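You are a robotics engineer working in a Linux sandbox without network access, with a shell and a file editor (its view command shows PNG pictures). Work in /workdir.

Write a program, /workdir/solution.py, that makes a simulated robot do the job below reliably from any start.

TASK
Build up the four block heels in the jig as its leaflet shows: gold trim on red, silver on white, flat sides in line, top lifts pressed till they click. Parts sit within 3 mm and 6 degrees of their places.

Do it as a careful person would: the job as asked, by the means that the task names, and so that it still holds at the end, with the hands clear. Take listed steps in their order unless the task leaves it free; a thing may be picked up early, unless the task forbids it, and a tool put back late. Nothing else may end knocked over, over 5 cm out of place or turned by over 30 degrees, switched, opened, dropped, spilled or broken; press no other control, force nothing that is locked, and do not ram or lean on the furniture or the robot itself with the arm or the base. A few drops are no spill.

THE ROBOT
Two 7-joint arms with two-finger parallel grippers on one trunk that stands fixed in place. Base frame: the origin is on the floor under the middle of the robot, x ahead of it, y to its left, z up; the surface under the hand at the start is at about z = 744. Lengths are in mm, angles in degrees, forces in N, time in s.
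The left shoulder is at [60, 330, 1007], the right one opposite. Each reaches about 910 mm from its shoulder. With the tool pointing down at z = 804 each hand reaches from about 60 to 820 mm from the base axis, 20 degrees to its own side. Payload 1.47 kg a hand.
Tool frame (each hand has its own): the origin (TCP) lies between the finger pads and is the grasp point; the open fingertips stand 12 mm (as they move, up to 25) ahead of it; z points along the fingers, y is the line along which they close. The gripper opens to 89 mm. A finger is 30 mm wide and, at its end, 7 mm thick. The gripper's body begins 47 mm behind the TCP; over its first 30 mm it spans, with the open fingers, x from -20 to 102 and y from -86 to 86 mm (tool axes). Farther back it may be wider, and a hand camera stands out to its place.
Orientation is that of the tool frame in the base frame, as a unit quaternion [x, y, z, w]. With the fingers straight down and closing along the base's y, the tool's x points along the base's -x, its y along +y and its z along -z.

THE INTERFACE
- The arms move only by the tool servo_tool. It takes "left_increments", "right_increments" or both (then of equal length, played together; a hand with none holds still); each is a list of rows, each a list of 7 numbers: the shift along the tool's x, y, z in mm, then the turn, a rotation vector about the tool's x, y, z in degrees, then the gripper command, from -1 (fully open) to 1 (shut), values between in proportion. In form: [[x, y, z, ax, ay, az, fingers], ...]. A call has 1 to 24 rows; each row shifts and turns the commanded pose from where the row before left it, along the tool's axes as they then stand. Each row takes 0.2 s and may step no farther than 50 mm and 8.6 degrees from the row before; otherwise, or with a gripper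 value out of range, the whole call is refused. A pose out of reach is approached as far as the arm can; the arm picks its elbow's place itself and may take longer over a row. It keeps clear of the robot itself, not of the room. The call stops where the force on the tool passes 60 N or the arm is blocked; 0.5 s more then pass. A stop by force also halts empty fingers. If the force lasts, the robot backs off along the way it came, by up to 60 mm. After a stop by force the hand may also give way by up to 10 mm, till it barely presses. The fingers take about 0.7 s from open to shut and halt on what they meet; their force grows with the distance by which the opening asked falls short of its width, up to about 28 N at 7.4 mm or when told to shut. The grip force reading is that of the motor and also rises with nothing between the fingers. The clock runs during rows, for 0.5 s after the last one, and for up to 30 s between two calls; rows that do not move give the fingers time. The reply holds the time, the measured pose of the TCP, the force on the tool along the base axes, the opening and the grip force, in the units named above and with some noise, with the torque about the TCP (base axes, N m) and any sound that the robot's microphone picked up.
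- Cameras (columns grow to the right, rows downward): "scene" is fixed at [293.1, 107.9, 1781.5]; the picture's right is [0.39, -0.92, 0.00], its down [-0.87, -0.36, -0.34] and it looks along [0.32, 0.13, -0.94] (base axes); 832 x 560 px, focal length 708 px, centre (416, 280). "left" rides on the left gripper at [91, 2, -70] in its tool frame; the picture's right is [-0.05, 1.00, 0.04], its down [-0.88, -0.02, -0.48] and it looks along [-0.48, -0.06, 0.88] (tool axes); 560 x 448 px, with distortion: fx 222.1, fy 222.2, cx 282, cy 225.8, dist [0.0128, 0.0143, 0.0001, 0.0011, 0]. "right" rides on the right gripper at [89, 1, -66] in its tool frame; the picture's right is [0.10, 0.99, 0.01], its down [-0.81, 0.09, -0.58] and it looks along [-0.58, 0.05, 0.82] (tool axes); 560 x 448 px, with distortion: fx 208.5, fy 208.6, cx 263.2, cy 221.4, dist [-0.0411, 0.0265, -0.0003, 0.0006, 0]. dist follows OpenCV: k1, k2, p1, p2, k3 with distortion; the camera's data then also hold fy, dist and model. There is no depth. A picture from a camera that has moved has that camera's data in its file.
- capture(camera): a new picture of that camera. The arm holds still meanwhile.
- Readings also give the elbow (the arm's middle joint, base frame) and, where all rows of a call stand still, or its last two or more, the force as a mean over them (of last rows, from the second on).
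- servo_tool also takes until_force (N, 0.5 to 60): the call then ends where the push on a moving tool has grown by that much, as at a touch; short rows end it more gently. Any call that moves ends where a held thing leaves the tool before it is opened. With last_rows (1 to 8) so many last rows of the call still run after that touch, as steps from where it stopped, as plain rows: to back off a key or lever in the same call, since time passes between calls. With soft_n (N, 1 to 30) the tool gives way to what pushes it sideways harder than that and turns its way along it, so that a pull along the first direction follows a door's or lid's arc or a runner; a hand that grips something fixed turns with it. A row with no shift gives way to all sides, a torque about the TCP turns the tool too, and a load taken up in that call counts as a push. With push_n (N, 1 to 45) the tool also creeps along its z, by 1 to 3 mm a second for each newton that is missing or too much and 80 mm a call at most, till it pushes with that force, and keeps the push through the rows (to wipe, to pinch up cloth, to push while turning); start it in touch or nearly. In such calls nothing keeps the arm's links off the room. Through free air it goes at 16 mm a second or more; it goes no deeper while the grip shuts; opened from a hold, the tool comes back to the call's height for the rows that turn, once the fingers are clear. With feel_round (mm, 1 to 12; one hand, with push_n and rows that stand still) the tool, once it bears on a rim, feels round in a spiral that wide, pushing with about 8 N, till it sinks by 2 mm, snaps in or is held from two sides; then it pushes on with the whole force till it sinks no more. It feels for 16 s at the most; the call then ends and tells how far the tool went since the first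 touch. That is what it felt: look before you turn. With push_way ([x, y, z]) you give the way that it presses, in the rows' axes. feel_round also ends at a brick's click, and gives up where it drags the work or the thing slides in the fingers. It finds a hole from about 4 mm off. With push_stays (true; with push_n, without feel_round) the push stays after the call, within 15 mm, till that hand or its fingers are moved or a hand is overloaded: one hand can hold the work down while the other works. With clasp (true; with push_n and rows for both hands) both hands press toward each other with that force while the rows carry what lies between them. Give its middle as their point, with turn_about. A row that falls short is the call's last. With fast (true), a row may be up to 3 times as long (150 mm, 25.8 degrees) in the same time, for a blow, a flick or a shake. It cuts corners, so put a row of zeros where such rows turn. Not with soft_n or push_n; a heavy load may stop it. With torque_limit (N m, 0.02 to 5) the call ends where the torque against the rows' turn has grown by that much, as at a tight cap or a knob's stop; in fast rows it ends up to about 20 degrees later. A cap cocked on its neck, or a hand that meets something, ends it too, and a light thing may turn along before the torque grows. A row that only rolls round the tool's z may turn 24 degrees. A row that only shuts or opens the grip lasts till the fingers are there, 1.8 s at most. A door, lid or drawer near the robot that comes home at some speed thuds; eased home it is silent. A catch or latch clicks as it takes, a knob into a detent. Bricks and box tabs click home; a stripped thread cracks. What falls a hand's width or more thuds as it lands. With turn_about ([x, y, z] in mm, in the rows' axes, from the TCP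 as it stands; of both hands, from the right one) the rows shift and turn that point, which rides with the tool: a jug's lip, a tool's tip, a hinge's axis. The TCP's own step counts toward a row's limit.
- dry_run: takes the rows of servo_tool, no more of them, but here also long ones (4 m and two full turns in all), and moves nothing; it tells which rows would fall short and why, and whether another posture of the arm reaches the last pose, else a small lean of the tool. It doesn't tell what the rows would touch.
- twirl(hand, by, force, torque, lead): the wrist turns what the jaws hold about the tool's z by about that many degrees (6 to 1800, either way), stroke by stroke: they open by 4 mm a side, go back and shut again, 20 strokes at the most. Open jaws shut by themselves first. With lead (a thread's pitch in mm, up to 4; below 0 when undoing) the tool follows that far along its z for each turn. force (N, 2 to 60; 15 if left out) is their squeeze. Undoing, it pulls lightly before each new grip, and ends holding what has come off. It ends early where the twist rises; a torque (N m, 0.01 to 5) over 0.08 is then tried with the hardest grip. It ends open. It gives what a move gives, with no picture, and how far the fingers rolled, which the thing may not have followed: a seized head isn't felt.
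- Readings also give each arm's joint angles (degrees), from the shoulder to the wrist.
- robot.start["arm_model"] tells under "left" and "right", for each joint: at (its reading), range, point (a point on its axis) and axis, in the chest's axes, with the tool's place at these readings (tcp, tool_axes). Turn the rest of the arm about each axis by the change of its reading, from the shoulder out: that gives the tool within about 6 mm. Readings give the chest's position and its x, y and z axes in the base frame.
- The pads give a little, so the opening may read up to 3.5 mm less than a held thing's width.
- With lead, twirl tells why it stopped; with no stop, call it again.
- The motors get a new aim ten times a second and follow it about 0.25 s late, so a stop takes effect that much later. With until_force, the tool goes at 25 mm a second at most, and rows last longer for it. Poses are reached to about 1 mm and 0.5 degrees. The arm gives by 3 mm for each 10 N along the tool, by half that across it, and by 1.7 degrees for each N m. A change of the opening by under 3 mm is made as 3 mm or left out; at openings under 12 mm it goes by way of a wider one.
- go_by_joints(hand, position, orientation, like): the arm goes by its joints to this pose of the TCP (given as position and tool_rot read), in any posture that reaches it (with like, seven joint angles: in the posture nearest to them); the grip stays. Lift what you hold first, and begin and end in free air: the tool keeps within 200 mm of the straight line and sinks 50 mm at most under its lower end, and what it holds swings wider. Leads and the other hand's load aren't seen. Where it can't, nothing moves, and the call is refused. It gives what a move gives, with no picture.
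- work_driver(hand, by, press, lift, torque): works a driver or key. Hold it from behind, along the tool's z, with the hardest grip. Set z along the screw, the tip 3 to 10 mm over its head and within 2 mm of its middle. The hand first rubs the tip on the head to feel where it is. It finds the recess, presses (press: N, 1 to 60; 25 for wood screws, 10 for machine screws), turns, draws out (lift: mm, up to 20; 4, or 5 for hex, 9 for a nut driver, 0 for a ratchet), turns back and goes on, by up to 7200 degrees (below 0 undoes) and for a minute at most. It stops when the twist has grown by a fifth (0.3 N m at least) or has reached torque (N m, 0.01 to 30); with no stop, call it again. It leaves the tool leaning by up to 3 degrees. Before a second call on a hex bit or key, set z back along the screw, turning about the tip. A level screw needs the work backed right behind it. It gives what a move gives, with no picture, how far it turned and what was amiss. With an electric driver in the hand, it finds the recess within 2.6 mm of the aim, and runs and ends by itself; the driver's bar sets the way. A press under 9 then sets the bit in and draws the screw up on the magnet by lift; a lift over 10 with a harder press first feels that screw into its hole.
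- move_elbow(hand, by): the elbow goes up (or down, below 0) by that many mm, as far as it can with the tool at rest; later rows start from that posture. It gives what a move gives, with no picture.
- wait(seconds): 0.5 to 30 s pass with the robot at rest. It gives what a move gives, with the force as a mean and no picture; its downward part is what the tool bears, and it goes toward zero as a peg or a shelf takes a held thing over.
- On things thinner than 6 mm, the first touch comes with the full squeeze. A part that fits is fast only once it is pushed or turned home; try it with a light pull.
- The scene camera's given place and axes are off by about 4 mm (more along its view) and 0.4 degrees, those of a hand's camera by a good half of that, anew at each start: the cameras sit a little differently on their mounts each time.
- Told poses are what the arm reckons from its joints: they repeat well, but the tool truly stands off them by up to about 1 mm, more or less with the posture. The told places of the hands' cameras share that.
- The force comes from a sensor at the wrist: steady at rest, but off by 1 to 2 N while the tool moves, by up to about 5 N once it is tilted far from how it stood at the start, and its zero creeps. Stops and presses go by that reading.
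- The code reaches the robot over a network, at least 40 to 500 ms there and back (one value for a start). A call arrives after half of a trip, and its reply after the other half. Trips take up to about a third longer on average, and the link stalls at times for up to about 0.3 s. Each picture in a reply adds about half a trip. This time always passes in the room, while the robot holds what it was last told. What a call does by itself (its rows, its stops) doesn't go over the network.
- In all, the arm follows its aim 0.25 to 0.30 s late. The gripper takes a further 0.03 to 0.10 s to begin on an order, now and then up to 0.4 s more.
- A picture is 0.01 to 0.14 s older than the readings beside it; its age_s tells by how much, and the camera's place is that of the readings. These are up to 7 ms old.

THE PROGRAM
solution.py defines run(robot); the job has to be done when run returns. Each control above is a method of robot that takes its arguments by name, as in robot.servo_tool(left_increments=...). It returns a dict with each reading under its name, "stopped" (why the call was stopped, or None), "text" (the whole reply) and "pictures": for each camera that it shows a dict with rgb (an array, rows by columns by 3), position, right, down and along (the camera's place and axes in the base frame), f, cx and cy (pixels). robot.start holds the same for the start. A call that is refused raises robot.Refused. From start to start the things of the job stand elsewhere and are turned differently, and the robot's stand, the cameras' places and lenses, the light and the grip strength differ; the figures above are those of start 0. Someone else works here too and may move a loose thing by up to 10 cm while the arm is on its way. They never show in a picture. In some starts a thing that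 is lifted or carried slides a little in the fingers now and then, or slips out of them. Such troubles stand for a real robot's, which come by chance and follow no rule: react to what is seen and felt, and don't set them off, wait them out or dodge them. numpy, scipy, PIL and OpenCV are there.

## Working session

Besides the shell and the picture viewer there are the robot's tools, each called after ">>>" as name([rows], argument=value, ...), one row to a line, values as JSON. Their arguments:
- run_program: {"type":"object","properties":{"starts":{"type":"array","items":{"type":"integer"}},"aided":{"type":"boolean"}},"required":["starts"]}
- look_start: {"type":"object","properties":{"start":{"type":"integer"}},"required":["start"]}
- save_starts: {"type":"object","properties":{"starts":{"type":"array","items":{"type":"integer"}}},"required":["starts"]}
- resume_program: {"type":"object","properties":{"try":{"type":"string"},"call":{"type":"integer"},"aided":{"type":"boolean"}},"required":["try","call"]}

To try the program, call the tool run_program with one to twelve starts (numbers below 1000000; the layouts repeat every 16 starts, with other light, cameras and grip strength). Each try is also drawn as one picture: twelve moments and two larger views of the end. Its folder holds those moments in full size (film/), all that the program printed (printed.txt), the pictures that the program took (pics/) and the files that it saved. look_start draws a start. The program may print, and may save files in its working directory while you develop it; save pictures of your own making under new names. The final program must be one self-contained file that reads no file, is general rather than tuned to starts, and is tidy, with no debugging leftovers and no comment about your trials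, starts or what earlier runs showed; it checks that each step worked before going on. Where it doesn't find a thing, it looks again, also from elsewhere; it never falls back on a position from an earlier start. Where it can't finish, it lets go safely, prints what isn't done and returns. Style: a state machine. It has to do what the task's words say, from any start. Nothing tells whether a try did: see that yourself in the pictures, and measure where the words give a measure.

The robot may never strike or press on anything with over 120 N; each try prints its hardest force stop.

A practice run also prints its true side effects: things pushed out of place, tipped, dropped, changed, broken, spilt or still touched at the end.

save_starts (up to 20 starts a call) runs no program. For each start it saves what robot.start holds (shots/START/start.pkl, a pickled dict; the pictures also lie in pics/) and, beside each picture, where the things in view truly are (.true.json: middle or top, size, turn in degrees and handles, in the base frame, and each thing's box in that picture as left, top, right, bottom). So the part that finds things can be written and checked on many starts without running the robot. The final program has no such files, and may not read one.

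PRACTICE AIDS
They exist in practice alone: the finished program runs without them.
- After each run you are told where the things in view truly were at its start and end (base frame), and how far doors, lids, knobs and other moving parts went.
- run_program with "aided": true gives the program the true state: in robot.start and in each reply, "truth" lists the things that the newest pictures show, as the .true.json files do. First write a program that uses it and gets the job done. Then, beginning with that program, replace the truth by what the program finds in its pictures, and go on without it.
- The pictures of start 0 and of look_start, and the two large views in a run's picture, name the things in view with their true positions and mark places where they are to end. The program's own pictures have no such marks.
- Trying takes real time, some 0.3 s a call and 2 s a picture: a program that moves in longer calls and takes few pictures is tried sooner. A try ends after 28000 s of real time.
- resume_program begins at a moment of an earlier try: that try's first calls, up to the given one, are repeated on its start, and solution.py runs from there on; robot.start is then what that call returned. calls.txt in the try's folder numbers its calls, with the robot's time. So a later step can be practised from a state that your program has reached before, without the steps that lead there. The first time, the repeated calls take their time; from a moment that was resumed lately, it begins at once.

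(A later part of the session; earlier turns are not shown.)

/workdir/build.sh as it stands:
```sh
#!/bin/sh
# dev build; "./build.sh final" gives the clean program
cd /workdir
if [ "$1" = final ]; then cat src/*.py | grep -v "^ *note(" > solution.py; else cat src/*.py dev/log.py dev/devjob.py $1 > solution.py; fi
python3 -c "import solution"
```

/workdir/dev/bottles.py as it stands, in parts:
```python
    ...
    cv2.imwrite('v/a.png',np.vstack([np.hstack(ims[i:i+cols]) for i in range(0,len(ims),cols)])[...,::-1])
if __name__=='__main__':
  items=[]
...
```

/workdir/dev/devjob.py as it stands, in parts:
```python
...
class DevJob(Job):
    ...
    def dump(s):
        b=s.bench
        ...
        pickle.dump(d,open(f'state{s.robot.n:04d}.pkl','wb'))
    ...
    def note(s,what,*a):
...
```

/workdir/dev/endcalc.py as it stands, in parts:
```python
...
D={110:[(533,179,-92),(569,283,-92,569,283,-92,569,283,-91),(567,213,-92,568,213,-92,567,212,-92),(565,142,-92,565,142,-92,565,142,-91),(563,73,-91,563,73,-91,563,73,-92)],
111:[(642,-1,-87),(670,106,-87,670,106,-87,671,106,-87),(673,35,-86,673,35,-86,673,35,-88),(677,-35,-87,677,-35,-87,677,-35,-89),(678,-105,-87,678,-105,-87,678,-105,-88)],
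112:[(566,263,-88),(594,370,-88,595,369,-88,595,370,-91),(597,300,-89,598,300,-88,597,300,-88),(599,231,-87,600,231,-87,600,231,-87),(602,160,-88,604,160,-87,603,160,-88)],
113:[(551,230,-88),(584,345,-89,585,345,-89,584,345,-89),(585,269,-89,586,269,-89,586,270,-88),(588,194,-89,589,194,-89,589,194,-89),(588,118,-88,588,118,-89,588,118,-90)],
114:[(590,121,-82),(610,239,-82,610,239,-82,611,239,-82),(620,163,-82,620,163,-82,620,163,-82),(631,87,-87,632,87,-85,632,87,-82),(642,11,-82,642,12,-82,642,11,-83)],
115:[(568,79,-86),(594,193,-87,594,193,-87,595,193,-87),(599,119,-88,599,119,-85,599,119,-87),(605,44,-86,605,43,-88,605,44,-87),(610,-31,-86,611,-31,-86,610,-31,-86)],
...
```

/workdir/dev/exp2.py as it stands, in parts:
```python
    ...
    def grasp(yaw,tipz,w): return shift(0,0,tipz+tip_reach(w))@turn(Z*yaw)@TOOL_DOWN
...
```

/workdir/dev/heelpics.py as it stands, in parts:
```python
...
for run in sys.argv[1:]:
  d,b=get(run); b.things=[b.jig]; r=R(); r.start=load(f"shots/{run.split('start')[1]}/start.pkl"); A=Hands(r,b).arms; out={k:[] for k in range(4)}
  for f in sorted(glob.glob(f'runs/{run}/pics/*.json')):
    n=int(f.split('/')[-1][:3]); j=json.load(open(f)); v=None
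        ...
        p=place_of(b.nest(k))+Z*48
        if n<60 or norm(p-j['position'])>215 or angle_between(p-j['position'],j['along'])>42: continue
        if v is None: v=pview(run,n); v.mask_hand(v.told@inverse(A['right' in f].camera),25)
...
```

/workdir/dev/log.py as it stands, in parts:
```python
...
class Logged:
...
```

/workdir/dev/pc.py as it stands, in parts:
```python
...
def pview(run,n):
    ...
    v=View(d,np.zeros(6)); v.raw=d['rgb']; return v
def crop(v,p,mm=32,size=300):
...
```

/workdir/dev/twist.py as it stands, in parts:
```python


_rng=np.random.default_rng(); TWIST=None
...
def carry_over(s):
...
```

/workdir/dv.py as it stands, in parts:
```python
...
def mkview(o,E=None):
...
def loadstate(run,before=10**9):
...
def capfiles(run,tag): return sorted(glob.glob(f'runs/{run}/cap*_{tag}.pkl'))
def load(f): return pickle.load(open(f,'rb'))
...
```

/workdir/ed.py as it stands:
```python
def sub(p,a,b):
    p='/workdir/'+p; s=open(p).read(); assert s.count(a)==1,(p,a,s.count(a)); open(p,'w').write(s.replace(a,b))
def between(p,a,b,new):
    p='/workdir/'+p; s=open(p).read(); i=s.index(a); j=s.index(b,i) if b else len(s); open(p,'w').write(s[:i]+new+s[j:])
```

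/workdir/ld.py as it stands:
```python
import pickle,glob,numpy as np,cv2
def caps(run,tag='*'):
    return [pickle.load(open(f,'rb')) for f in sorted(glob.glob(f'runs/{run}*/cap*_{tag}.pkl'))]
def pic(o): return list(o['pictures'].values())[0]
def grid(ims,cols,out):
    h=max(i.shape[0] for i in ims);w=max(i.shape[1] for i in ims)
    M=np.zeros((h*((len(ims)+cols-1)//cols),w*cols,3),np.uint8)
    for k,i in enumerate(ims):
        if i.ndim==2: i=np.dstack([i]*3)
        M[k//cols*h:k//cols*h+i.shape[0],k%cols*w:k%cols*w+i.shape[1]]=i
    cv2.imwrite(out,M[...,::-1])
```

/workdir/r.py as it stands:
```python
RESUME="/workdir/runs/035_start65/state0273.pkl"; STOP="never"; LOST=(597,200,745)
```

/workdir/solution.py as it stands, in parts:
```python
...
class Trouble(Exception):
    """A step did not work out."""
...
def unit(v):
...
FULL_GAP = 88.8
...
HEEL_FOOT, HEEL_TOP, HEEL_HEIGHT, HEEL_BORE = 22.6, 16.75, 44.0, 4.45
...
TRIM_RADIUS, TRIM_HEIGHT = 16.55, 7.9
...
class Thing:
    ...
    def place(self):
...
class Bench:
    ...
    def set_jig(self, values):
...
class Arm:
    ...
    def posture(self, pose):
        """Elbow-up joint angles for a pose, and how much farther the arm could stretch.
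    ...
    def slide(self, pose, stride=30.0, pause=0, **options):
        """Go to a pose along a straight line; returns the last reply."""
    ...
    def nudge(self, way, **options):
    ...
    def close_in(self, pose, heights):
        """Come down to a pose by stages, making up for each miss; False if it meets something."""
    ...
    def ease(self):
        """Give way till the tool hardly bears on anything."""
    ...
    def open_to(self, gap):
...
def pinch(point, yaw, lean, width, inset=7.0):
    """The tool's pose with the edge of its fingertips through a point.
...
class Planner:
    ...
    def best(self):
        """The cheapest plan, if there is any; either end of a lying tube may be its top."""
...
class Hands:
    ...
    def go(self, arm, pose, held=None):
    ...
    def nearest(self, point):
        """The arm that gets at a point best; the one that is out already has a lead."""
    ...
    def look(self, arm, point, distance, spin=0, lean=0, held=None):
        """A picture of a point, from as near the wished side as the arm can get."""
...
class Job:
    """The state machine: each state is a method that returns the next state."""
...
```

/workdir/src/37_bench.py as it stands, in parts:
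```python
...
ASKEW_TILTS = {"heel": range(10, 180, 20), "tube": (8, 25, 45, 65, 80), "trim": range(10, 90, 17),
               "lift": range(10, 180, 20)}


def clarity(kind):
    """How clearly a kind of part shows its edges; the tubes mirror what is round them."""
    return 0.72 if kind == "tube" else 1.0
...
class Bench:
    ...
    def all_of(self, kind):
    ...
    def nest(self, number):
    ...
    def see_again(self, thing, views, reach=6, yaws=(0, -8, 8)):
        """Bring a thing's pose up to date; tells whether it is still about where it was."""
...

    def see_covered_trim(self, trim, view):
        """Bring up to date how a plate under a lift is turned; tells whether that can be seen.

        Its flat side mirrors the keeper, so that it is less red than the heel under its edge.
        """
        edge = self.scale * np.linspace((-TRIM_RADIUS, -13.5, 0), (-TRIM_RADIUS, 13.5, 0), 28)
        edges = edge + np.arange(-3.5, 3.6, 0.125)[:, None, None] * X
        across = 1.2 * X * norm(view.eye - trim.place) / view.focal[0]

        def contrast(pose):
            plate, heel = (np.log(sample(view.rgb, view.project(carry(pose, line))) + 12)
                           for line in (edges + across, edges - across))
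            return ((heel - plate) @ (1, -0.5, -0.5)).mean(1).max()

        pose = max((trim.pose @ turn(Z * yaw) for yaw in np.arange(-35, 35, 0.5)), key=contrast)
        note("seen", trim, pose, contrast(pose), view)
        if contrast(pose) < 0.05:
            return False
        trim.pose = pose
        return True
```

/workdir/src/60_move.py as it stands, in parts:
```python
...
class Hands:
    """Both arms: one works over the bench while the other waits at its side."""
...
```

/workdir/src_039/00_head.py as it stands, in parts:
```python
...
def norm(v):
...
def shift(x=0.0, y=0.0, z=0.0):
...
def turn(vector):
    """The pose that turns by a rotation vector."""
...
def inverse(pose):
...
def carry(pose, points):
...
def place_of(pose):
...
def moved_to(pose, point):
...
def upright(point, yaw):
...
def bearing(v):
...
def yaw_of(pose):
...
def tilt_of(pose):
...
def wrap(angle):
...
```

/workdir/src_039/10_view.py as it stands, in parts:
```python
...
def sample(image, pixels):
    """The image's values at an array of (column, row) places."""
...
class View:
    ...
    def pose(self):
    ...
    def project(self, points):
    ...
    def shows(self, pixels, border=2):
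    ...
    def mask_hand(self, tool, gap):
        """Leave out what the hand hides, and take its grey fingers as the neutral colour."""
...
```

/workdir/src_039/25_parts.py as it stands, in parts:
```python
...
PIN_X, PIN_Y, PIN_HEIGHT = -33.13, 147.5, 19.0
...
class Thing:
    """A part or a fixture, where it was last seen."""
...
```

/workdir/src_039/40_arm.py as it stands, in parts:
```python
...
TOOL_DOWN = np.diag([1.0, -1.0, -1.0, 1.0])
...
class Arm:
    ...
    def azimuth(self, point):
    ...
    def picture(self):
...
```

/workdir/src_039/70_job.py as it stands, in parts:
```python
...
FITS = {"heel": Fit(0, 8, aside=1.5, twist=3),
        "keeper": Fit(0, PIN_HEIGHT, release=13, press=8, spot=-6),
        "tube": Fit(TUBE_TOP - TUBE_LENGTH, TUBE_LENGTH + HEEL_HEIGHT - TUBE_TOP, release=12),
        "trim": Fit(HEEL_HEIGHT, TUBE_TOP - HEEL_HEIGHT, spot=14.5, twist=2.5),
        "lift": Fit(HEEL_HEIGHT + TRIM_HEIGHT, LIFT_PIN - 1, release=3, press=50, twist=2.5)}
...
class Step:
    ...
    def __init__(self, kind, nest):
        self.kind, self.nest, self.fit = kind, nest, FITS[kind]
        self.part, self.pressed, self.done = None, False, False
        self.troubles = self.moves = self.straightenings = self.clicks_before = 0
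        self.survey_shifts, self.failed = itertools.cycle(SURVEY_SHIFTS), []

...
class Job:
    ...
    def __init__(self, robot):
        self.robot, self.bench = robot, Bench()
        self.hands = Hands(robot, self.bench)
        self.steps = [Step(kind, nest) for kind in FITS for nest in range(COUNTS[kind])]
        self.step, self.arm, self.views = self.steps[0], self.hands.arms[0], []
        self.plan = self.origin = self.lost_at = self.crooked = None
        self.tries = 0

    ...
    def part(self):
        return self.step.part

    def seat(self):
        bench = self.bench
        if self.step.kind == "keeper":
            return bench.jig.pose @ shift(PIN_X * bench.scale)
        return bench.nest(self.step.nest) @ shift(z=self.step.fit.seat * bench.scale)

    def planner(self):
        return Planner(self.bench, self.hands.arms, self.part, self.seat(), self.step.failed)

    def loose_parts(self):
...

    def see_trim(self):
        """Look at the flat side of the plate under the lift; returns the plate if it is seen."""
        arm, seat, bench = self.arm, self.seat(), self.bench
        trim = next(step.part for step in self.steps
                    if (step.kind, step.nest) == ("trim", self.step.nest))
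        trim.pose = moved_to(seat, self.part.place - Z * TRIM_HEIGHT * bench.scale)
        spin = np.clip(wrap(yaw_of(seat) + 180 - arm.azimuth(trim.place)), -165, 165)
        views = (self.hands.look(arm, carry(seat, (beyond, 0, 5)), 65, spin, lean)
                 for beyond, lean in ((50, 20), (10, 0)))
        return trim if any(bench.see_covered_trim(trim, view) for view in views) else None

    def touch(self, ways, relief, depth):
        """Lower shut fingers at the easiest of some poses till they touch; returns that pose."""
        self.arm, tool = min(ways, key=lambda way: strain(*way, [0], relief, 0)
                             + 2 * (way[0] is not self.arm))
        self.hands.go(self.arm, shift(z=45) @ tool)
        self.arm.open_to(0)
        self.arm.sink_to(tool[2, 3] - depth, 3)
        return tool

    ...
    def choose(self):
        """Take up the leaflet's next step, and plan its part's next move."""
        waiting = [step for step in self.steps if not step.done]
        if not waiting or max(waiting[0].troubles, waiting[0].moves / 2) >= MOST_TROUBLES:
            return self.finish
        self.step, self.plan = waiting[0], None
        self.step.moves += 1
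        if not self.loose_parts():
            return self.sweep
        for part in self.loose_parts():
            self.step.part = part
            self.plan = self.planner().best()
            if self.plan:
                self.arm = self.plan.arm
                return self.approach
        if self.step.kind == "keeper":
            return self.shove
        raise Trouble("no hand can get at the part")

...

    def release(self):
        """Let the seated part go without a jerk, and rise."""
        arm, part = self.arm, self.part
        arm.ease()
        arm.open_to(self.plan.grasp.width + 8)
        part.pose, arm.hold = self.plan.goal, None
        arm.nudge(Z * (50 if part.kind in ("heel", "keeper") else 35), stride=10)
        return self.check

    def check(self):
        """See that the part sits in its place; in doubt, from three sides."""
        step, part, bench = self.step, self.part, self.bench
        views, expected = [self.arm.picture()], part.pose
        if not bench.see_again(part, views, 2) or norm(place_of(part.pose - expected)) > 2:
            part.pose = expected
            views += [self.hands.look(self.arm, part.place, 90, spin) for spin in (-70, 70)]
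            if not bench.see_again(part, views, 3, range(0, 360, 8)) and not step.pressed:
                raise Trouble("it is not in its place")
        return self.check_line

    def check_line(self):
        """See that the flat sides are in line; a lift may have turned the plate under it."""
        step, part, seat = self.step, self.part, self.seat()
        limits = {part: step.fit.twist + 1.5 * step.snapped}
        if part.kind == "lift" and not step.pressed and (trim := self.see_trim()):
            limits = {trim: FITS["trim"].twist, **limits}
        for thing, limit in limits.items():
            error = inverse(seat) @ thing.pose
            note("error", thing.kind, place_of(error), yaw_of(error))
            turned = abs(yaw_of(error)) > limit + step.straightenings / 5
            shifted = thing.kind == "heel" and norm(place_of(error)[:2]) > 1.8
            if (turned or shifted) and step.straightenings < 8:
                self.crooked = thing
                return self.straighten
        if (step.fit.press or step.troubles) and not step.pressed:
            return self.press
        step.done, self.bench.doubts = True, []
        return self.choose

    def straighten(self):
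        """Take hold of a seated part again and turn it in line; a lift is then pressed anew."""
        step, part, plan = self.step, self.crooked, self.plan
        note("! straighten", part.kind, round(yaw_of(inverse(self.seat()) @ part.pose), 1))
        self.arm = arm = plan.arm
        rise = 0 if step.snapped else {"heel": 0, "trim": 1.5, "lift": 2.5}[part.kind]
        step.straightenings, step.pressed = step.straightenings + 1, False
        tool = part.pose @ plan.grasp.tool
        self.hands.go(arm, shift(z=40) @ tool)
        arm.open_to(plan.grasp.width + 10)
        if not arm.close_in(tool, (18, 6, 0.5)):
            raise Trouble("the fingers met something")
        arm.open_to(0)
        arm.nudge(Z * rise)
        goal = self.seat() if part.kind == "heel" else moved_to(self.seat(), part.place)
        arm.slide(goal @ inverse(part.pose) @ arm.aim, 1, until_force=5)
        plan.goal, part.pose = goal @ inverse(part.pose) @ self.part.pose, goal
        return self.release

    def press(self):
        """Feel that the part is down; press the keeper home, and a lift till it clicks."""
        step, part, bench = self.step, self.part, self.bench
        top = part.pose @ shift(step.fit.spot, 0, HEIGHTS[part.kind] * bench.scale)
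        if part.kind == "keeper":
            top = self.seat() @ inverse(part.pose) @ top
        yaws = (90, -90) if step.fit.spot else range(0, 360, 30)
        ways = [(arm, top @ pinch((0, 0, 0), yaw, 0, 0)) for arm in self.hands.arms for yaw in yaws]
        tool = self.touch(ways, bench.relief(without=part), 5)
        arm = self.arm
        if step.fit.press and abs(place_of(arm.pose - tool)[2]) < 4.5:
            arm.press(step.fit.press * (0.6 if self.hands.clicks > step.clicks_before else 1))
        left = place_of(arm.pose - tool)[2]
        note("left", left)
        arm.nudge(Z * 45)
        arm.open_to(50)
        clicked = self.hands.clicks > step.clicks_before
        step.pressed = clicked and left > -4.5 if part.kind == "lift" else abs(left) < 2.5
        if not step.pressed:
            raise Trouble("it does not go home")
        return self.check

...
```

```bash
cd /workdir; cat > dev/heelcov.py <<'EOF'
import dv,collections
from dv import *
S=[]
for run in sys.argv[2:]:
    b,E,d=loadstate(run); kp=b.all_of('keeper')
    for f in capfiles(run,'trim?-c*')+capfiles(run,'lift?-c*'):
        o=load(f); v=None; T=o.get('truth',[])
        for k in range(4):
            c=place_of(b.nest(k)); here=[t for t in T if norm((t['centre']-c)[:2])<5 and t['centre'][2]<c[2]+66]
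            t=[t for t in here if 'block heel' in t['name']]
            if not t or not any('trim' in x['name'] for x in here): continue
            v=v or mkview(o,E); e=carry(inverse(b.nest(k)),v.eye)
            if norm(e)>240: continue
            b.things=[b.jig,*kp,Thing('trim',b.scale,b.nest(k)@shift(z=44*b.scale))]+[Thing('lift',b.scale,b.nest(k)@shift(z=52*b.scale))]*any('lift' in x['name'] for x in here)
            r=[]
            for seed in (-5,5):
                h=Thing('heel',b.scale,upright(c,t[0]['yaw']+90+seed)); got=[]; dv.note=lambda *a: got.append(a)
                b.see_again(h,[v],2,range(-8,9,2)); r+=[wrap(yaw_of(got[0][2])-t[0]['yaw']-90),got[0][3]]
            S.append((f,k,b.labels[k]=='red',bearing(e),v.shows(v.project(h.corners)).mean(),*r))
pickle.dump(S,open(f'dev/heelcov{sys.argv[1]}.pkl','wb'))
EOF
(timeout 560 python3 -m dev.heelcov a 035_start101 035_start107 035_start108 035_start62 035_start63 & timeout 560 python3 -m dev.heelcov b 035_start64 035_start66 035_start67 035_start72 026_start45; wait); python3 - <<'EOF'
import pickle,numpy as np
S=np.array([s[2:] for t in 'ab' for s in pickle.load(open(f'/workdir/dev/heelcov{t}.pkl','rb'))],float); S=S[S[:,2]>.95]
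for lo in range(-180,180,30):
    print(lo,end=' ')
    for c in (0,1):
        m=S[(S[:,0]==c)&(S[:,1]>=lo)&(S[:,1]<lo+30)]; e=m[:,[3,5]].ravel()
        if len(m): print(f"| {'wr'[c]} n{len(m)} med {np.median(e):.1f} sd {e.std():.1f} >3:{(abs(e)>3).mean():.2f} sh {np.median(m[:,4]):.2f}",end=' ')
    print()
EOF
```

```text
-180 | w n26 med 0.1 sd 0.5 >3:0.00 sh 0.91 | r n6 med 0.4 sd 5.1 >3:0.33 sh 0.78 
-150 | w n15 med -0.3 sd 0.3 >3:0.00 sh 0.92 | r n42 med -0.7 sd 3.2 >3:0.10 sh 0.84 
-120 | w n3 med -5.8 sd 2.8 >3:1.00 sh 0.72 | r n25 med -0.7 sd 4.0 >3:0.38 sh 0.77 
-90 | r n5 med -4.1 sd 7.0 >3:0.80 sh 0.89 
-60 | w n42 med -2.1 sd 2.2 >3:0.26 sh 0.96 | r n108 med -4.4 sd 4.2 >3:0.74 sh 0.92 
-30 | w n54 med -1.0 sd 2.9 >3:0.18 sh 0.98 | r n53 med -2.1 sd 2.3 >3:0.28 sh 0.93 
0 | w n47 med 0.7 sd 2.5 >3:0.22 sh 1.00 | r n28 med 1.3 sd 2.1 >3:0.43 sh 0.93 
30 | w n74 med 0.8 sd 2.3 >3:0.09 sh 0.93 | r n31 med 2.9 sd 4.3 >3:0.50 sh 0.91 
60 | w n5 med 4.7 sd 7.3 >3:0.80 sh 0.84 | r n12 med 4.4 sd 5.6 >3:0.67 sh 0.81 
90 | w n12 med 0.8 sd 6.4 >3:0.42 sh 0.73 | r n9 med -0.0 sd 6.4 >3:0.56 sh 0.67 
120 | w n40 med 0.6 sd 1.0 >3:0.01 sh 0.87 | r n18 med 0.6 sd 6.1 >3:0.56 sh 0.74 
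150 | w n14 med -0.1 sd 1.0 >3:0.00 sh 0.78 | r n29 med -1.4 sd 2.2 >3:0.14 sh 0.76 
```

```bash
cd /workdir && grep -n "x{" -B3 -A3 dev/twist.py | cut -c1-220; cat > dev/heelcov2.py <<'EOF'
from dev.bottles import *
def frontviews(run):
    """the see_trim pictures of a final run"""
    d,b=get(run); r=R(); r.start=load(f"shots/{run.split('start')[1]}/start.pkl"); A=Hands(r,b).arms
    for f in sorted(glob.glob(f'runs/{run}/pics/*.json')):
        n=int(f.split('/')[-1][:3]); j=json.load(open(f))
        for k in range(4):
            a=A['right' in f]; e=carry(inverse(b.nest(k)),np.array(j['position']))
            if n>300 and e[0]<0 and abs(e[1])<45 and e[2]<200:
                v=pview(run,n); v.mask_hand(v.told@inverse(a.camera),42); t=inverse(b.nest(k))@v.tool
                if tilt_of(t)<165 and abs(carry(t,Z*65)[1])<8 and abs(carry(t,Z*65)[0]-50)<25: yield b,k,n,v,e
def stack(b,k): b.things=[b.jig,Thing('keeper',b.scale,b.jig.pose@shift(PIN_X*b.scale)),Thing('trim',b.scale,b.nest(k)@shift(z=44*b.scale)),Thing('lift',b.scale,b.nest(k)@shift(z=52*b.scale))]
if __name__=='__main__':
  ims=[]
  for run in sys.argv[1:]:
    for b,k,n,v,e in frontviews(run):
        stack(b,k); h=Thing('heel',b.scale,b.nest(k)); got=[]; dv.note=lambda *a: got.append(a)
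        b.see_again(h,[v],4,(0,)); y=wrap(yaw_of(got[0][2])-yaw_of(b.jig.pose))
        im=crop(v,place_of(b.nest(k))+(-15,0,28),36,176).copy(); cv2.putText(im,f'{run[9:]}.{k+1} {n} {y:.1f}/{got[0][3]:.2f}',(2,172),0,.42,(255,255,0)); ims.append(im)
  print(e)
  while len(ims)%7: ims.append(ims[0]*0)
  cv2.imwrite('v/a.png',np.vstack([np.hstack(ims[i:i+7]) for i in range(0,len(ims),7)])[...,::-1])
EOF
python3 -m dev.heelcov2 039_start130 039_start126
```

```text
15-    tag=s.robot.tag; seat=s.seat(); spin=np.clip(wrap(yaw_of(seat)+180-s.arm.azimuth(trim.place)),-165,165)
16-    if s.step.straightenings==0:
17-      for b,l in((0,0),(25,20),(70,25)):
18:        s.robot.tag=tag[:5]+f'-x{b}'; s.hands.look(s.arm,carry(seat,(b,0,5)),65,spin,l)
19-    s.robot.tag=tag; return _see(s,trim)
20-Job.carry_over,Job.check_line,Job.see_trim=carry_over,check_line,see_trim
[-73.37  20.09 153.52]
```

View /workdir/v/a.png

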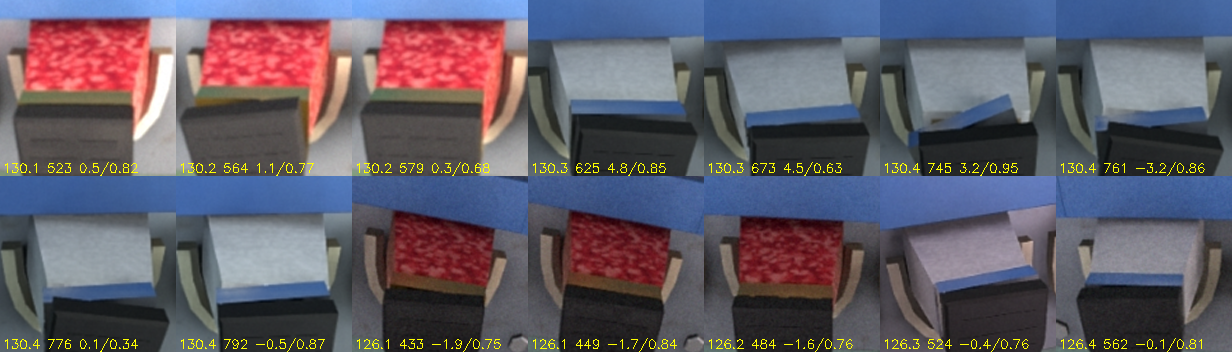

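```bash
cd /workdir && cat > dev/heelcov3.py <<'EOF'
from dev.heelcov2 import *
TR={122:(-88,-88,-89,-90),123:(-85,-85,-86,-85),124:(-92,-92,-93,-92),125:(-95,-95,-92,-95),126:(-94,-91,-91,-92),127:(-88,-87,-86,-86),128:(-87,-89,-88,-88),129:(-88,-88,-88,-91),130:(-82,-82,-77,-86),131:(-85,-87,-86,-83),132:(-89,-89,-88,-90),133:(-91,-92,-92,-92)}
src=open('dev/endcalc.py').read(); exec(src[src.index('D={'):src.index('for s,')])
TR.update({s:[n[2] for n in v[1:]] for s,v in D.items()})
def cases():
    for s,t in sorted(TR.items()):
        run=f"03{8+(s>121)}_start{s}"; last={k:(b,n,v,e) for b,k,n,v,e in frontviews(run)}
        for k,(b,n,v,e) in last.items(): stack(b,k); yield s,k,b,v,t[k]+90-yaw_of(b.jig.pose)
if __name__=='__main__':
  E=[]
  for s,k,b,v,t in cases():
    r=[]
    for seed,yaws in ((0,(0,)),(t+6,(0,)),(t-6,(0,)),(t+6,(0,-5,5)),(t-6,(0,-5,5))):
        h=Thing('heel',b.scale,b.nest(k)@turn(Z*seed)); got=[]; dv.note=lambda *a: got.append(a)
        b.see_again(h,[v],4,yaws); r.append(wrap(yaw_of(got[0][2])-yaw_of(b.jig.pose))-t)
    E.append((s,k,t,*r))
  E=np.array(E)
  for name,m in (('red',E[:,1]<2),('white',E[:,1]>1)): print(name,m.sum(),'mean',E[m,3:].mean(0),'sd',E[m,3:].std(0),'>3',(abs(E[m,3:])>3).sum(0),'max',abs(E[m,3:]).max(0))
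  print(E[abs(E[:,2])>2.4].round(1))
EOF
timeout 570 python3 -m dev.heelcov3
```

```text
red 48 mean [-0.1   4.68 -3.97  1.23 -1.67] sd [1.98 2.55 2.13 2.73 2.68] >3 [ 9 37 35 12 17] max [ 4.87 11.27  7.77  9.25  6.77]
white 47 mean [ 0.27  3.18 -3.33  0.62 -0.71] sd [2.07 2.57 2.38 2.16 2.84] >3 [ 8 23 26  7 14] max [ 6.97  8.97 10.39  8.97 10.39]
[[114.    2.   -4.7   7.    9.   -3.8   9.   -3.8]
 [121.    0.    2.4  -4.9   4.   -6.5   2.4  -6.5]
 [125.    2.    3.1  -1.    6.   -4.4   2.9  -1.6]
 [126.    0.   -2.4   0.7   0.5  -3.6   1.1   0.3]
 [129.    3.   -2.4   4.2   5.1  -5.2   3.8   3.3]
 [130.    2.    5.1  -0.6   5.6  -0.6  -0.3  -0.4]
 [130.    3.   -3.9   3.4   5.4  -3.    3.5   3.6]
 [131.    3.    3.2  -0.1   7.7  -0.2   0.1  -0. ]]
```

```bash
cd /workdir; cat > dev/exp_top.py <<'EOF'


def run(robot):
    import zlib
    robot=Logged(robot); job=Job(robot); b,H=job.bench,job.hands; globals()['note']=lambda *a:None
    d=pickle.loads(zlib.decompress(open(f'/workdir/dev/votes_/{RUN}.z','rb').read())); b.set_jig(d['jig']); b.clutter=d['clutter']
    b.things.append(Thing('keeper',b.scale,b.jig.pose@shift(PIN_X*b.scale)))
    for k in range(4): b.things+=[Thing(n,b.scale,b.nest(k)@shift(z=z*b.scale)) for n,z in(('heel',0),('trim',44),('lift',52))]
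    for a in H.arms: a.grip=float(np.clip(1-2*a.gap/FULL_GAP,-1,1))
    rng=np.random.default_rng(len(RUN)+int(RUN[-2:]))
    for k in range(4):
      seat=b.nest(k); arm=H.nearest(place_of(seat))
      for want in (*rng.permutation((5.5,-5.5)),0,None):
        robot.tag=f'top{k}'; H.look(arm,carry(seat,(-56,0,5)),70,0,20)
        if want is None: break
        t=min((t for t in robot.truth if 'block heel' in t['name']),key=lambda t:norm(t['centre']-place_of(seat)))
        pose=upright(place_of(seat),t['yaw']+90); g=pinch(Z*26*b.scale,0,0,38*b.scale)
        g=min((pinch(Z*26*b.scale,y,0,38*b.scale) for y in(0,180)),key=lambda g:abs(arm.posture(pose@g)[0][6]))
        H.go(arm,shift(z=60)@pose@g); arm.open_to(38*b.scale+10); arm.close_in(pose@g,(30,8,.5)); arm.open_to(0)
        arm.slide(seat@turn(Z*want)@inverse(pose)@arm.aim,1,until_force=5); arm.ease(); arm.open_to(38*b.scale+8); arm.nudge(Z*60,stride=10)
EOF
echo 'RUN="039_start130"' > r.py; ./build.sh "r.py dev/exp_top.py"; tail -1 runs/039_start130/calls.txt runs/039_start126/calls.txt 2>/dev/null || for s in 130 126 133; do tail -n1 runs/039_start$s/calls.txt; done
```

```text
757 1313.0 s go_by_joints
527 826.7 s go_by_joints
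564 860.4 s go_by_joints
```

>>> resume_program(try="039_start130", call=757, aided=true)

```text
start 130: the program ran to its end; ended at 1536 s after 158 calls; force stops 0; side effects: none; picture: runs/043_start130/film.png
truly, at the start (base frame, mm): keeper bar middle [718.0, 169.0, 738.0], turned -72.0 degrees; red block heel middle [492.0, 415.0, 755.0], turned -85.0 degrees; steel heel tube middle [752.0, 334.0, 755.0], turned 37.0 degrees; gold trim plate middle [618.0, -236.0, 735.0], turned -41.0 degrees; red block heel middle [658.0, 385.0, 755.0], turned 4.0 degrees; steel heel tube middle [756.0, 300.0, 755.0], turned 18.0 degrees; gold trim plate middle [721.0, -93.0, 735.0], turned -162.0 degrees; white block heel middle [804.0, -247.0, 755.0], turned 10.0 degrees; steel heel tube middle [761.0, 267.0, 755.0], turned -114.0 degrees; silver trim plate middle [815.0, 405.0, 735.0], turned 112.0 degrees; white block heel middle [502.0, -181.0, 755.0], turned -176.0 degrees; steel heel tube middle [766.0, 233.0, 755.0], turned -122.0 degrees; silver trim plate middle [433.0, 144.0, 735.0], turned 110.0 degrees; top lift middle [535.0, 127.0, 740.0], turned 0.0 degrees; top lift middle [816.0, 109.0, 748.0], turned -103.0 degrees; top lift middle [454.0, 33.0, 740.0], turned -116.0 degrees
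truly, at the end (base frame, mm): keeper bar middle [590.0, 120.0, 751.0], turned -82.0 degrees; red block heel middle [610.0, 239.0, 768.0], turned -82.0 degrees; gold trim plate middle [621.0, 164.0, 796.0], turned -82.0 degrees; red block heel middle [621.0, 164.0, 768.0], turned -82.0 degrees; gold trim plate middle [611.0, 240.0, 796.0], turned -82.0 degrees; white block heel middle [642.0, 11.0, 768.0], turned -82.0 degrees; silver trim plate middle [631.0, 88.0, 796.0], turned -85.0 degrees; white block heel middle [631.0, 87.0, 768.0], turned -82.0 degrees; silver trim plate middle [642.0, 12.0, 796.0], turned -75.0 degrees; top lift middle [611.0, 240.0, 799.0], turned -82.0 degrees; top lift middle [621.0, 164.0, 799.0], turned -82.0 degrees; top lift middle [632.0, 87.0, 799.0], turned -89.0 degrees; top lift middle [642.0, 11.0, 799.0], turned -78.0 degrees; top lift rack middle [820.0, 77.0, 741.0], turned -85.0 degrees; tube rack middle [759.0, 284.0, 742.0], turned -82.0 degrees; heel leaflet middle [952.0, 159.0, 872.0], turned -82.0 degrees
```

```bash
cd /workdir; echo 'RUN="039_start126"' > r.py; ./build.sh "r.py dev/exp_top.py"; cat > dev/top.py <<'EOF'
from dev.heelcov2 import *
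def tops(run):
    d,b=get(glob.glob('dev/votes_/03[89]_'+run[4:]+'.z')[0].split('/')[-1][:-2])
    for f in capfiles(run,'top?'):
        o=load(f); k=int(f[-5]); v=mkview(o); v.raw=np.asarray(pic(o)['rgb'],np.uint8); stack(b,k)
        t=min((t for t in o['truth'] if 'block heel' in t['name']),key=lambda t:norm(t['centre']-place_of(b.nest(k))))
        yield b,k,v,t['yaw']+90-yaw_of(b.jig.pose)
if __name__=='__main__':
    ims=[]
    for b,k,v,t in tops(sys.argv[1]):
        e=carry(inverse(b.nest(k)),v.eye); im=crop(v,carry(b.nest(k),(-18,0,10)),32,156).copy(); cv2.putText(im,f'{t:.1f} e{e[0]:.0f},{e[1]:.0f},{e[2]:.0f}',(2,152),0,.42,(255,255,0)); ims.append(im)
    cv2.imwrite('v/a.png',np.vstack([np.hstack(ims[i:i+8]) for i in (0,8)])[...,::-1])
EOF
python3 -m dev.top 043_start130
```

```text
(no output)
```

View /workdir/v/a.png

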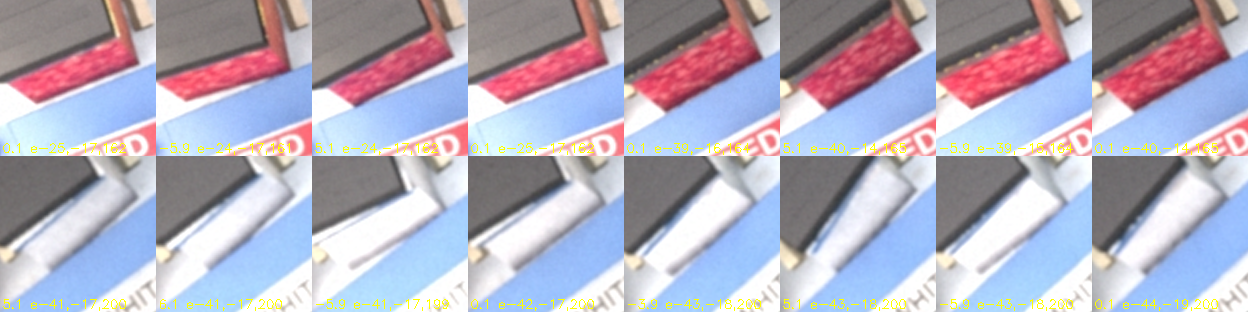

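```bash
cd /workdir; python3 - <<'EOF'
from ed import *
sub('dev/exp_top.py',"""        robot.tag=f'top{k}'; H.look(arm,carry(seat,(-56,0,5)),70,0,20)
""","""        for tag,eye,lean in((('top',(-20,0,150),15),('obl',(-75,-60,150),55),('obm',(-75,60,150),55))):
            eye=carry(seat,eye); az=arm.azimuth(eye)
            pose=turn(Z*az)@turn(-Y*min(lean,35))@TOOL_DOWN
            H.go(arm,moved_to(pose,eye+Z*20*(lean>30)-place_of(pose@arm.camera))); robot.tag=f'{tag}{k}'; arm.picture()
""")
EOF
./build.sh "r.py dev/exp_top.py"
```

```text
(no output)
```

>>> resume_program(try="039_start126", call=527, aided=true)

```text
start 126: the program ran to its end; ended at 1108 s after 236 calls; force stops 0; side effects: none; picture: runs/044_start126/film.png
truly, at the start (base frame, mm): keeper bar middle [662.0, 236.0, 754.0], turned -97.0 degrees; red block heel middle [473.0, 518.0, 770.0], turned 113.0 degrees; steel heel tube middle [747.0, 325.0, 770.0], turned 104.0 degrees; gold trim plate middle [794.0, 516.0, 752.0], turned 101.0 degrees; red block heel middle [394.0, 359.0, 770.0], turned 32.0 degrees; steel heel tube middle [747.0, 294.0, 770.0], turned 22.0 degrees; gold trim plate middle [557.0, -133.0, 752.0], turned 122.0 degrees; white block heel middle [568.0, -58.0, 770.0], turned -25.0 degrees; steel heel tube middle [748.0, 263.0, 770.0], turned -46.0 degrees; silver trim plate middle [639.0, 479.0, 752.0], turned -109.0 degrees; white block heel middle [345.0, 173.0, 770.0], turned 122.0 degrees; steel heel tube middle [748.0, 232.0, 770.0], turned -11.0 degrees; silver trim plate middle [661.0, -223.0, 752.0], turned -112.0 degrees; top lift middle [753.0, 415.0, 756.0], turned -4.0 degrees; top lift middle [744.0, 102.0, 763.0],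 turned -119.0 degrees; top lift middle [624.0, -20.0, 756.0], turned -9.0 degrees
truly, at the end (base frame, mm): keeper bar middle [533.0, 179.0, 766.0], turned -92.0 degrees; red block heel middle [569.0, 283.0, 782.0], turned -91.0 degrees; red block heel middle [568.0, 213.0, 781.0], turned -92.0 degrees; gold trim plate middle [569.0, 213.0, 807.0], turned -92.0 degrees; white block heel middle [563.0, 72.0, 781.0], turned -92.0 degrees; silver trim plate middle [566.0, 142.0, 807.0], turned -91.0 degrees; white block heel middle [565.0, 142.0, 781.0], turned -91.0 degrees; silver trim plate middle [564.0, 72.0, 807.0], turned -92.0 degrees; top lift middle [570.0, 283.0, 810.0], turned -89.0 degrees; top lift middle [568.0, 213.0, 810.0], turned -91.0 degrees; top lift middle [566.0, 142.0, 810.0], turned -94.0 degrees; top lift middle [564.0, 72.0, 810.0], turned -90.0 degrees; top lift rack middle [739.0, 73.0, 757.0], turned -99.0 degrees; tube rack middle [747.0, 278.0, 758.0], turned -90.0 degrees; heel leaflet middle [907.0, 224.0, 880.0], turned -94.0 degrees
```

```bash
cd /workdir; sed -i "s/def tops(run):/def tops(run,tag='top'):/; s/capfiles(run,'top?')/capfiles(run,tag+'?')/" dev/top.py; cat > dev/top2.py <<'EOF'
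from dev.top import *
ims=[]
for run in sys.argv[1:]:
  for tag in ('top','obl','obm'):
    out=[]
    for b,k,v,t in tops(run,tag):
        h=Thing('heel',b.scale,b.nest(k)); got=[]; dv.note=lambda *a: got.append(a)
        b.see_again(h,[v],3,range(-8,9,2)); out.append(f'{wrap(yaw_of(got[0][2])-yaw_of(b.jig.pose))-t:5.1f}')
        if k in (1,2) and len(ims)<24:
            im=crop(v,carry(b.nest(k),(-15,0,15)),36,150).copy(); cv2.putText(im,f'{t:.1f}',(2,146),0,.42,(255,255,0)); ims.append(im)
    print(run[9:],tag,*out)
cv2.imwrite('v/a.png',np.vstack([np.hstack(ims[i:i+8]) for i in (0,8,16)])[...,::-1])
EOF
python3 -m dev.top2 044_start126 043_start130
```

```text
126 top  10.4  -2.6   2.4   7.4   9.2   2.4  -1.6   4.7  -6.6  -1.6   0.4  -6.6   6.4   2.4  -1.6 -10.4
126 obl  -2.1  -1.3   2.9  -1.8  -1.2  -0.9  -1.3  -1.3  -0.7   0.2  -0.6  -0.9  -0.1  -0.4  -0.6  -0.3
126 obm   0.7   0.9   0.8   0.4  -5.5   0.1  -1.6   1.7   0.4   0.2   0.5   0.2   1.0   0.4   0.3   0.4
130 top   9.7   7.2   4.2   3.7   1.5   1.1   6.6   1.9  -0.3   2.7   4.4   3.7   3.1   1.5   3.7   1.8
130 obl
130 obm
```

View /workdir/v/a.png

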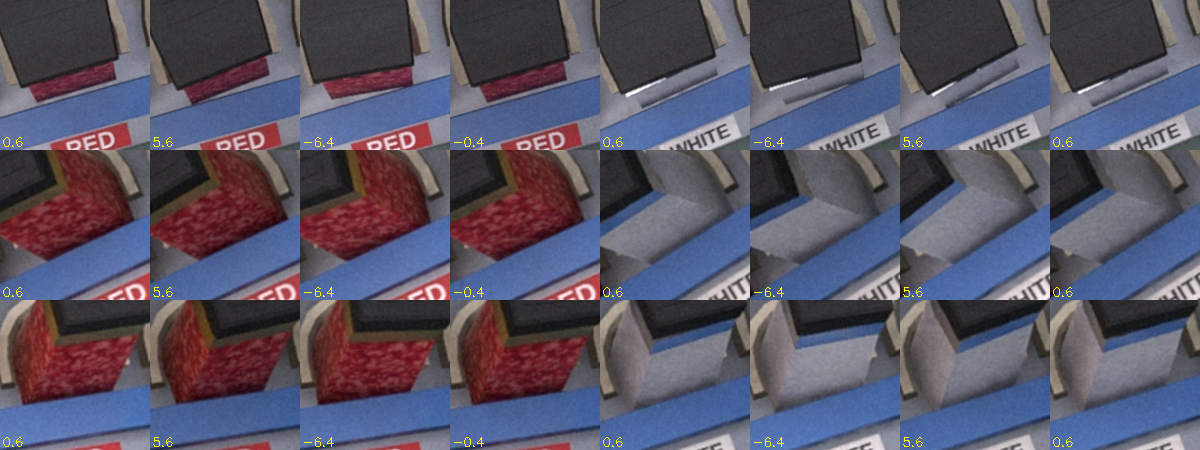

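```bash
cd /workdir; cat > dev/top3.py <<'EOF'
from dev.top import *
def measure(b,pose,view,w=(0,1,0)):
    edge=b.scale*np.linspace((-22.75,-18,0),(-22.75,18,0),28); edges=edge+np.arange(-3.5,3.6,.125)[:,None,None]*X
    across=1.2*X*norm(view.eye-place_of(pose))/view.focal[0]
    def contrast(pose):
        a,o=(np.log(sample(view.rgb,view.project(carry(pose,l)))+12) for l in (edges+across,edges-across)); return ((o-a)@w).mean(1).max()
    y=max(np.arange(-10,10.1,.5),key=lambda y:contrast(pose@turn(Z*y))); return y,contrast(pose@turn(Z*y))
for run in sys.argv[1:]:
    R_=[(measure(b,b.nest(k),v),t) for b,k,v,t in tops(run)]
    print(run[9:],*[f'{y-t:5.1f}' for (y,c),t in R_]); print('   ',*[f'{c:5.2f}' for (y,c),t in R_])
EOF
python3 -m dev.top3 044_start126 043_start130
```

```text
126  -1.1  -0.1   0.4  -0.6  -0.6  -0.6  -0.1  -0.1  -0.6   0.4  -0.1  -0.6   0.4  -0.1  -0.6   0.4
     0.68  0.86  1.00  1.12  1.03  1.00  0.89  1.05  0.47  0.38  0.42  0.50  0.24  0.51  0.44  0.58
130  -0.1  -0.1   0.4  -0.1  -0.1  -1.1  -0.6   0.4   0.4  -0.1  -1.1  -0.1  -0.6  -0.6  -1.1  -0.6
     0.65  0.62  0.75  0.72  0.78  0.81  0.68  0.74  0.22  0.24  0.17  0.17  0.16  0.22  0.19  0.20
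```

```bash
cd /workdir && python3 - <<'EOF'
from ed import *
p='src/37_bench.py'
s=open(p).read(); i=s.index('    def see_covered_trim(self, trim, view):')
assert s[i:].count('    def ')==2, s[i:]
s=s[:i]+'''    def see_flat_side(self, part, view):
        """Bring up to date how a covered part is turned; tells whether that can be seen.

        A heel's foot is darker than the jig beside it.  A plate's flat side mirrors the
        keeper, so that it is less red than the heel under its edge.
        """
        flat, half, most, colour = FLAT_SIDES[part.kind]
        edge = self.scale * np.linspace((-flat, -half, 0), (-flat, half, 0), 28)
        edges = edge + np.arange(-3.5, 3.6, 0.125)[:, None, None] * X
        across = 1.2 * X * norm(view.eye - part.place) / view.focal[0]

        def contrast(pose):
            inside, outside = (np.log(sample(view.rgb, view.project(carry(pose, line))) + 12)
                               for line in (edges + across, edges - across))
            return ((outside - inside) @ colour).mean(1).max()

        pose = max((part.pose @ turn(Z * yaw) for yaw in np.arange(-most, most, 0.5)), key=contrast)
        note("seen", part, pose, contrast(pose), view)
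        if contrast(pose) < 0.05:
            return False
        part.pose = pose
        return True
'''
open(p,'w').write(s)
sub(p,'''               "lift": range(10, 180, 20)}
''','''               "lift": range(10, 180, 20)}
# A flat side's distance from the bore, half length, widest turn, and change of colour at its foot.
FLAT_SIDES = {"heel": (HEEL_FOOT, 18, 10, (0, 1, 0)),
              "trim": (TRIM_RADIUS, 13.5, 35, (1, -0.5, -0.5))}
''')
p='src/70_job.py'
sub(p,'self.part, self.pressed, self.done = None, False, False','self.part, self.plan, self.pressed, self.done = None, None, False, False')
sub(p,'self.plan = self.origin = self.lost_at','self.origin = self.lost_at')
sub(p,'''        return self.step.part

''','''        return self.step.part

    @property
    def plan(self):
        return self.step.plan

    def step_of(self, kind):
        """The step that puts a kind of part on the stack at hand."""
        return next(step for step in self.steps if (step.kind, step.nest) == (kind, self.step.nest))

''')
s=open(p).read(); i=s.index('    def see_trim(self):'); j=s.index('    def touch(self, ways')
s=s[:i]+'''    def see_trim(self, trim):
        """Look at the flat side of the plate under the lift; tells whether it is seen."""
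        arm, seat, bench = self.arm, self.seat(), self.bench
        trim.pose = moved_to(seat, self.part.place - Z * TRIM_HEIGHT * bench.scale)
        spin = np.clip(wrap(yaw_of(seat) + 180 - arm.azimuth(trim.place)), -165, 165)
        views = (self.hands.look(arm, carry(seat, (beyond, 0, 5)), 65, spin, lean)
                 for beyond, lean in ((50, 20), (10, 0)))
        return any(bench.see_flat_side(trim, view) for view in views)

    def see_heel(self, heel):
        """Look straight down between the heel and the keeper; tells whether its foot is seen."""
        heel.pose = self.bench.nest(self.step.nest)
        slit = carry(heel.pose, (-HEEL_FOOT, 0, 5))
        inward = unit((self.arm.shoulder - slit) * (1, 1, 0))
        view = self.hands.look(self.arm, slit + 67 * inward, 75, lean=8)
        return self.bench.see_flat_side(heel, view)

    def parts_to_check(self):
        """The parts that this step may have turned, each with how far it may be out of line."""
        step, trim, heel = self.step, self.step_of("trim"), self.step_of("heel")
        whole_stack = step.kind == "lift" and not step.pressed
        if whole_stack and self.see_trim(trim.part):
            yield trim.part, trim.fit.twist
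        yield step.part, step.fit.twist + 1.5 * step.snapped
        if whole_stack and self.see_heel(heel.part):
            yield heel.part, heel.fit.twist + 0.7

    def let_go(self, step):
        """Open the fingers from a step's grasp without a jerk, and rise."""
        arm = self.arm
        arm.ease()
        arm.open_to(step.plan.grasp.width + 8)
        self.part.pose, arm.hold = self.plan.goal, None
        arm.nudge(Z * (50 if step.kind in ("heel", "keeper") else 35), stride=10)

'''+s[j:]
i=s.index('    def release(self):'); j=s.index('    def check(self):')
s=s[:i]+'''    def release(self):
        """Let the seated part go."""
        self.let_go(self.step)
        return self.check

'''+s[j:]
i=s.index('    def straighten(self):'); j=s.index('    def press(self):')
s=s[:i]+'''    def straighten(self):
        """Take hold of a seated part again and turn it in line; a lift is then pressed anew."""
        step, part, nest = self.step, self.crooked, self.bench.nest(self.step.nest)
        note("! straighten", part.kind, round(yaw_of(inverse(nest) @ part.pose), 1))
        holder, hover = (self.step_of("heel"), 55) if part.kind == "heel" else (step, 40)
        self.arm = arm = holder.plan.arm
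        rise = 0 if step.snapped else {"heel": 0, "trim": 1.5, "lift": 2.5}[part.kind]
        step.straightenings, step.pressed = step.straightenings + 1, False
        tool = part.pose @ holder.plan.grasp.tool
        self.hands.go(arm, shift(z=hover) @ tool)
        arm.open_to(holder.plan.grasp.width + 10)
        if not arm.close_in(tool, (hover - 22, 6, 0.5)):
            raise Trouble("the fingers met something")
        arm.open_to(0)
        arm.nudge(Z * rise)
        goal = nest if part.kind == "heel" else moved_to(nest, part.place)
        arm.slide(goal @ inverse(part.pose) @ arm.aim, 1, until_force=5)
        self.plan.goal, part.pose = goal @ inverse(part.pose) @ self.part.pose, goal
        self.let_go(holder)
        return self.check

'''+s[j:]
open(p,'w').write(s)
sub(p,'''        """See that the flat sides are in line; a lift may have turned the plate under it."""
        step, part, seat = self.step, self.part, self.seat()
        limits = {part: step.fit.twist + 1.5 * step.snapped}
        if part.kind == "lift" and not step.pressed and (trim := self.see_trim()):
            limits = {trim: FITS["trim"].twist, **limits}
        for thing, limit in limits.items():
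            error = inverse(seat) @ thing.pose
''','''        """See that the flat sides are in line; a lift may have turned the parts under it."""
        step = self.step
        for thing, limit in self.parts_to_check():
            error = inverse(self.seat()) @ thing.pose
''')
sub(p,'''        self.step, self.plan = waiting[0], None
        self.step.moves += 1
''','''        self.step = step = waiting[0]
        step.plan, step.moves = None, step.moves + 1
''')
sub(p,'''            self.step.part = part
            self.plan = self.planner().best()
''','''            step.part = part
            step.plan = self.planner().best()
''')
EOF
grep -n "self\.plan *=\|self\.plan," src/*.py | grep "self.plan = "; awk 'length>100' src/*.py
cat > dev/twistheel.py <<'EOF'


_co,_cl=Job.carry_over,Job.check_line
def carry_over(s):
    r=_co(s)
    if s.step.kind=='heel' and (s.step.nest+int(s.bench.jig.place[0]))%2: s.plan.goal=s.plan.goal@turn(Z*4.8*(-1)**int(s.bench.jig.place[1]+s.step.nest//2))
    return r
def check_line(s):
    FITS['heel'].twist=6 if s.step.kind=='heel' else 3
    return _cl(s)
Job.carry_over,Job.check_line=carry_over,check_line
EOF
./build.sh dev/twistheel.py && python3 -m pyflakes solution.py 2>/dev/null | head
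```

```text
(no output)
```

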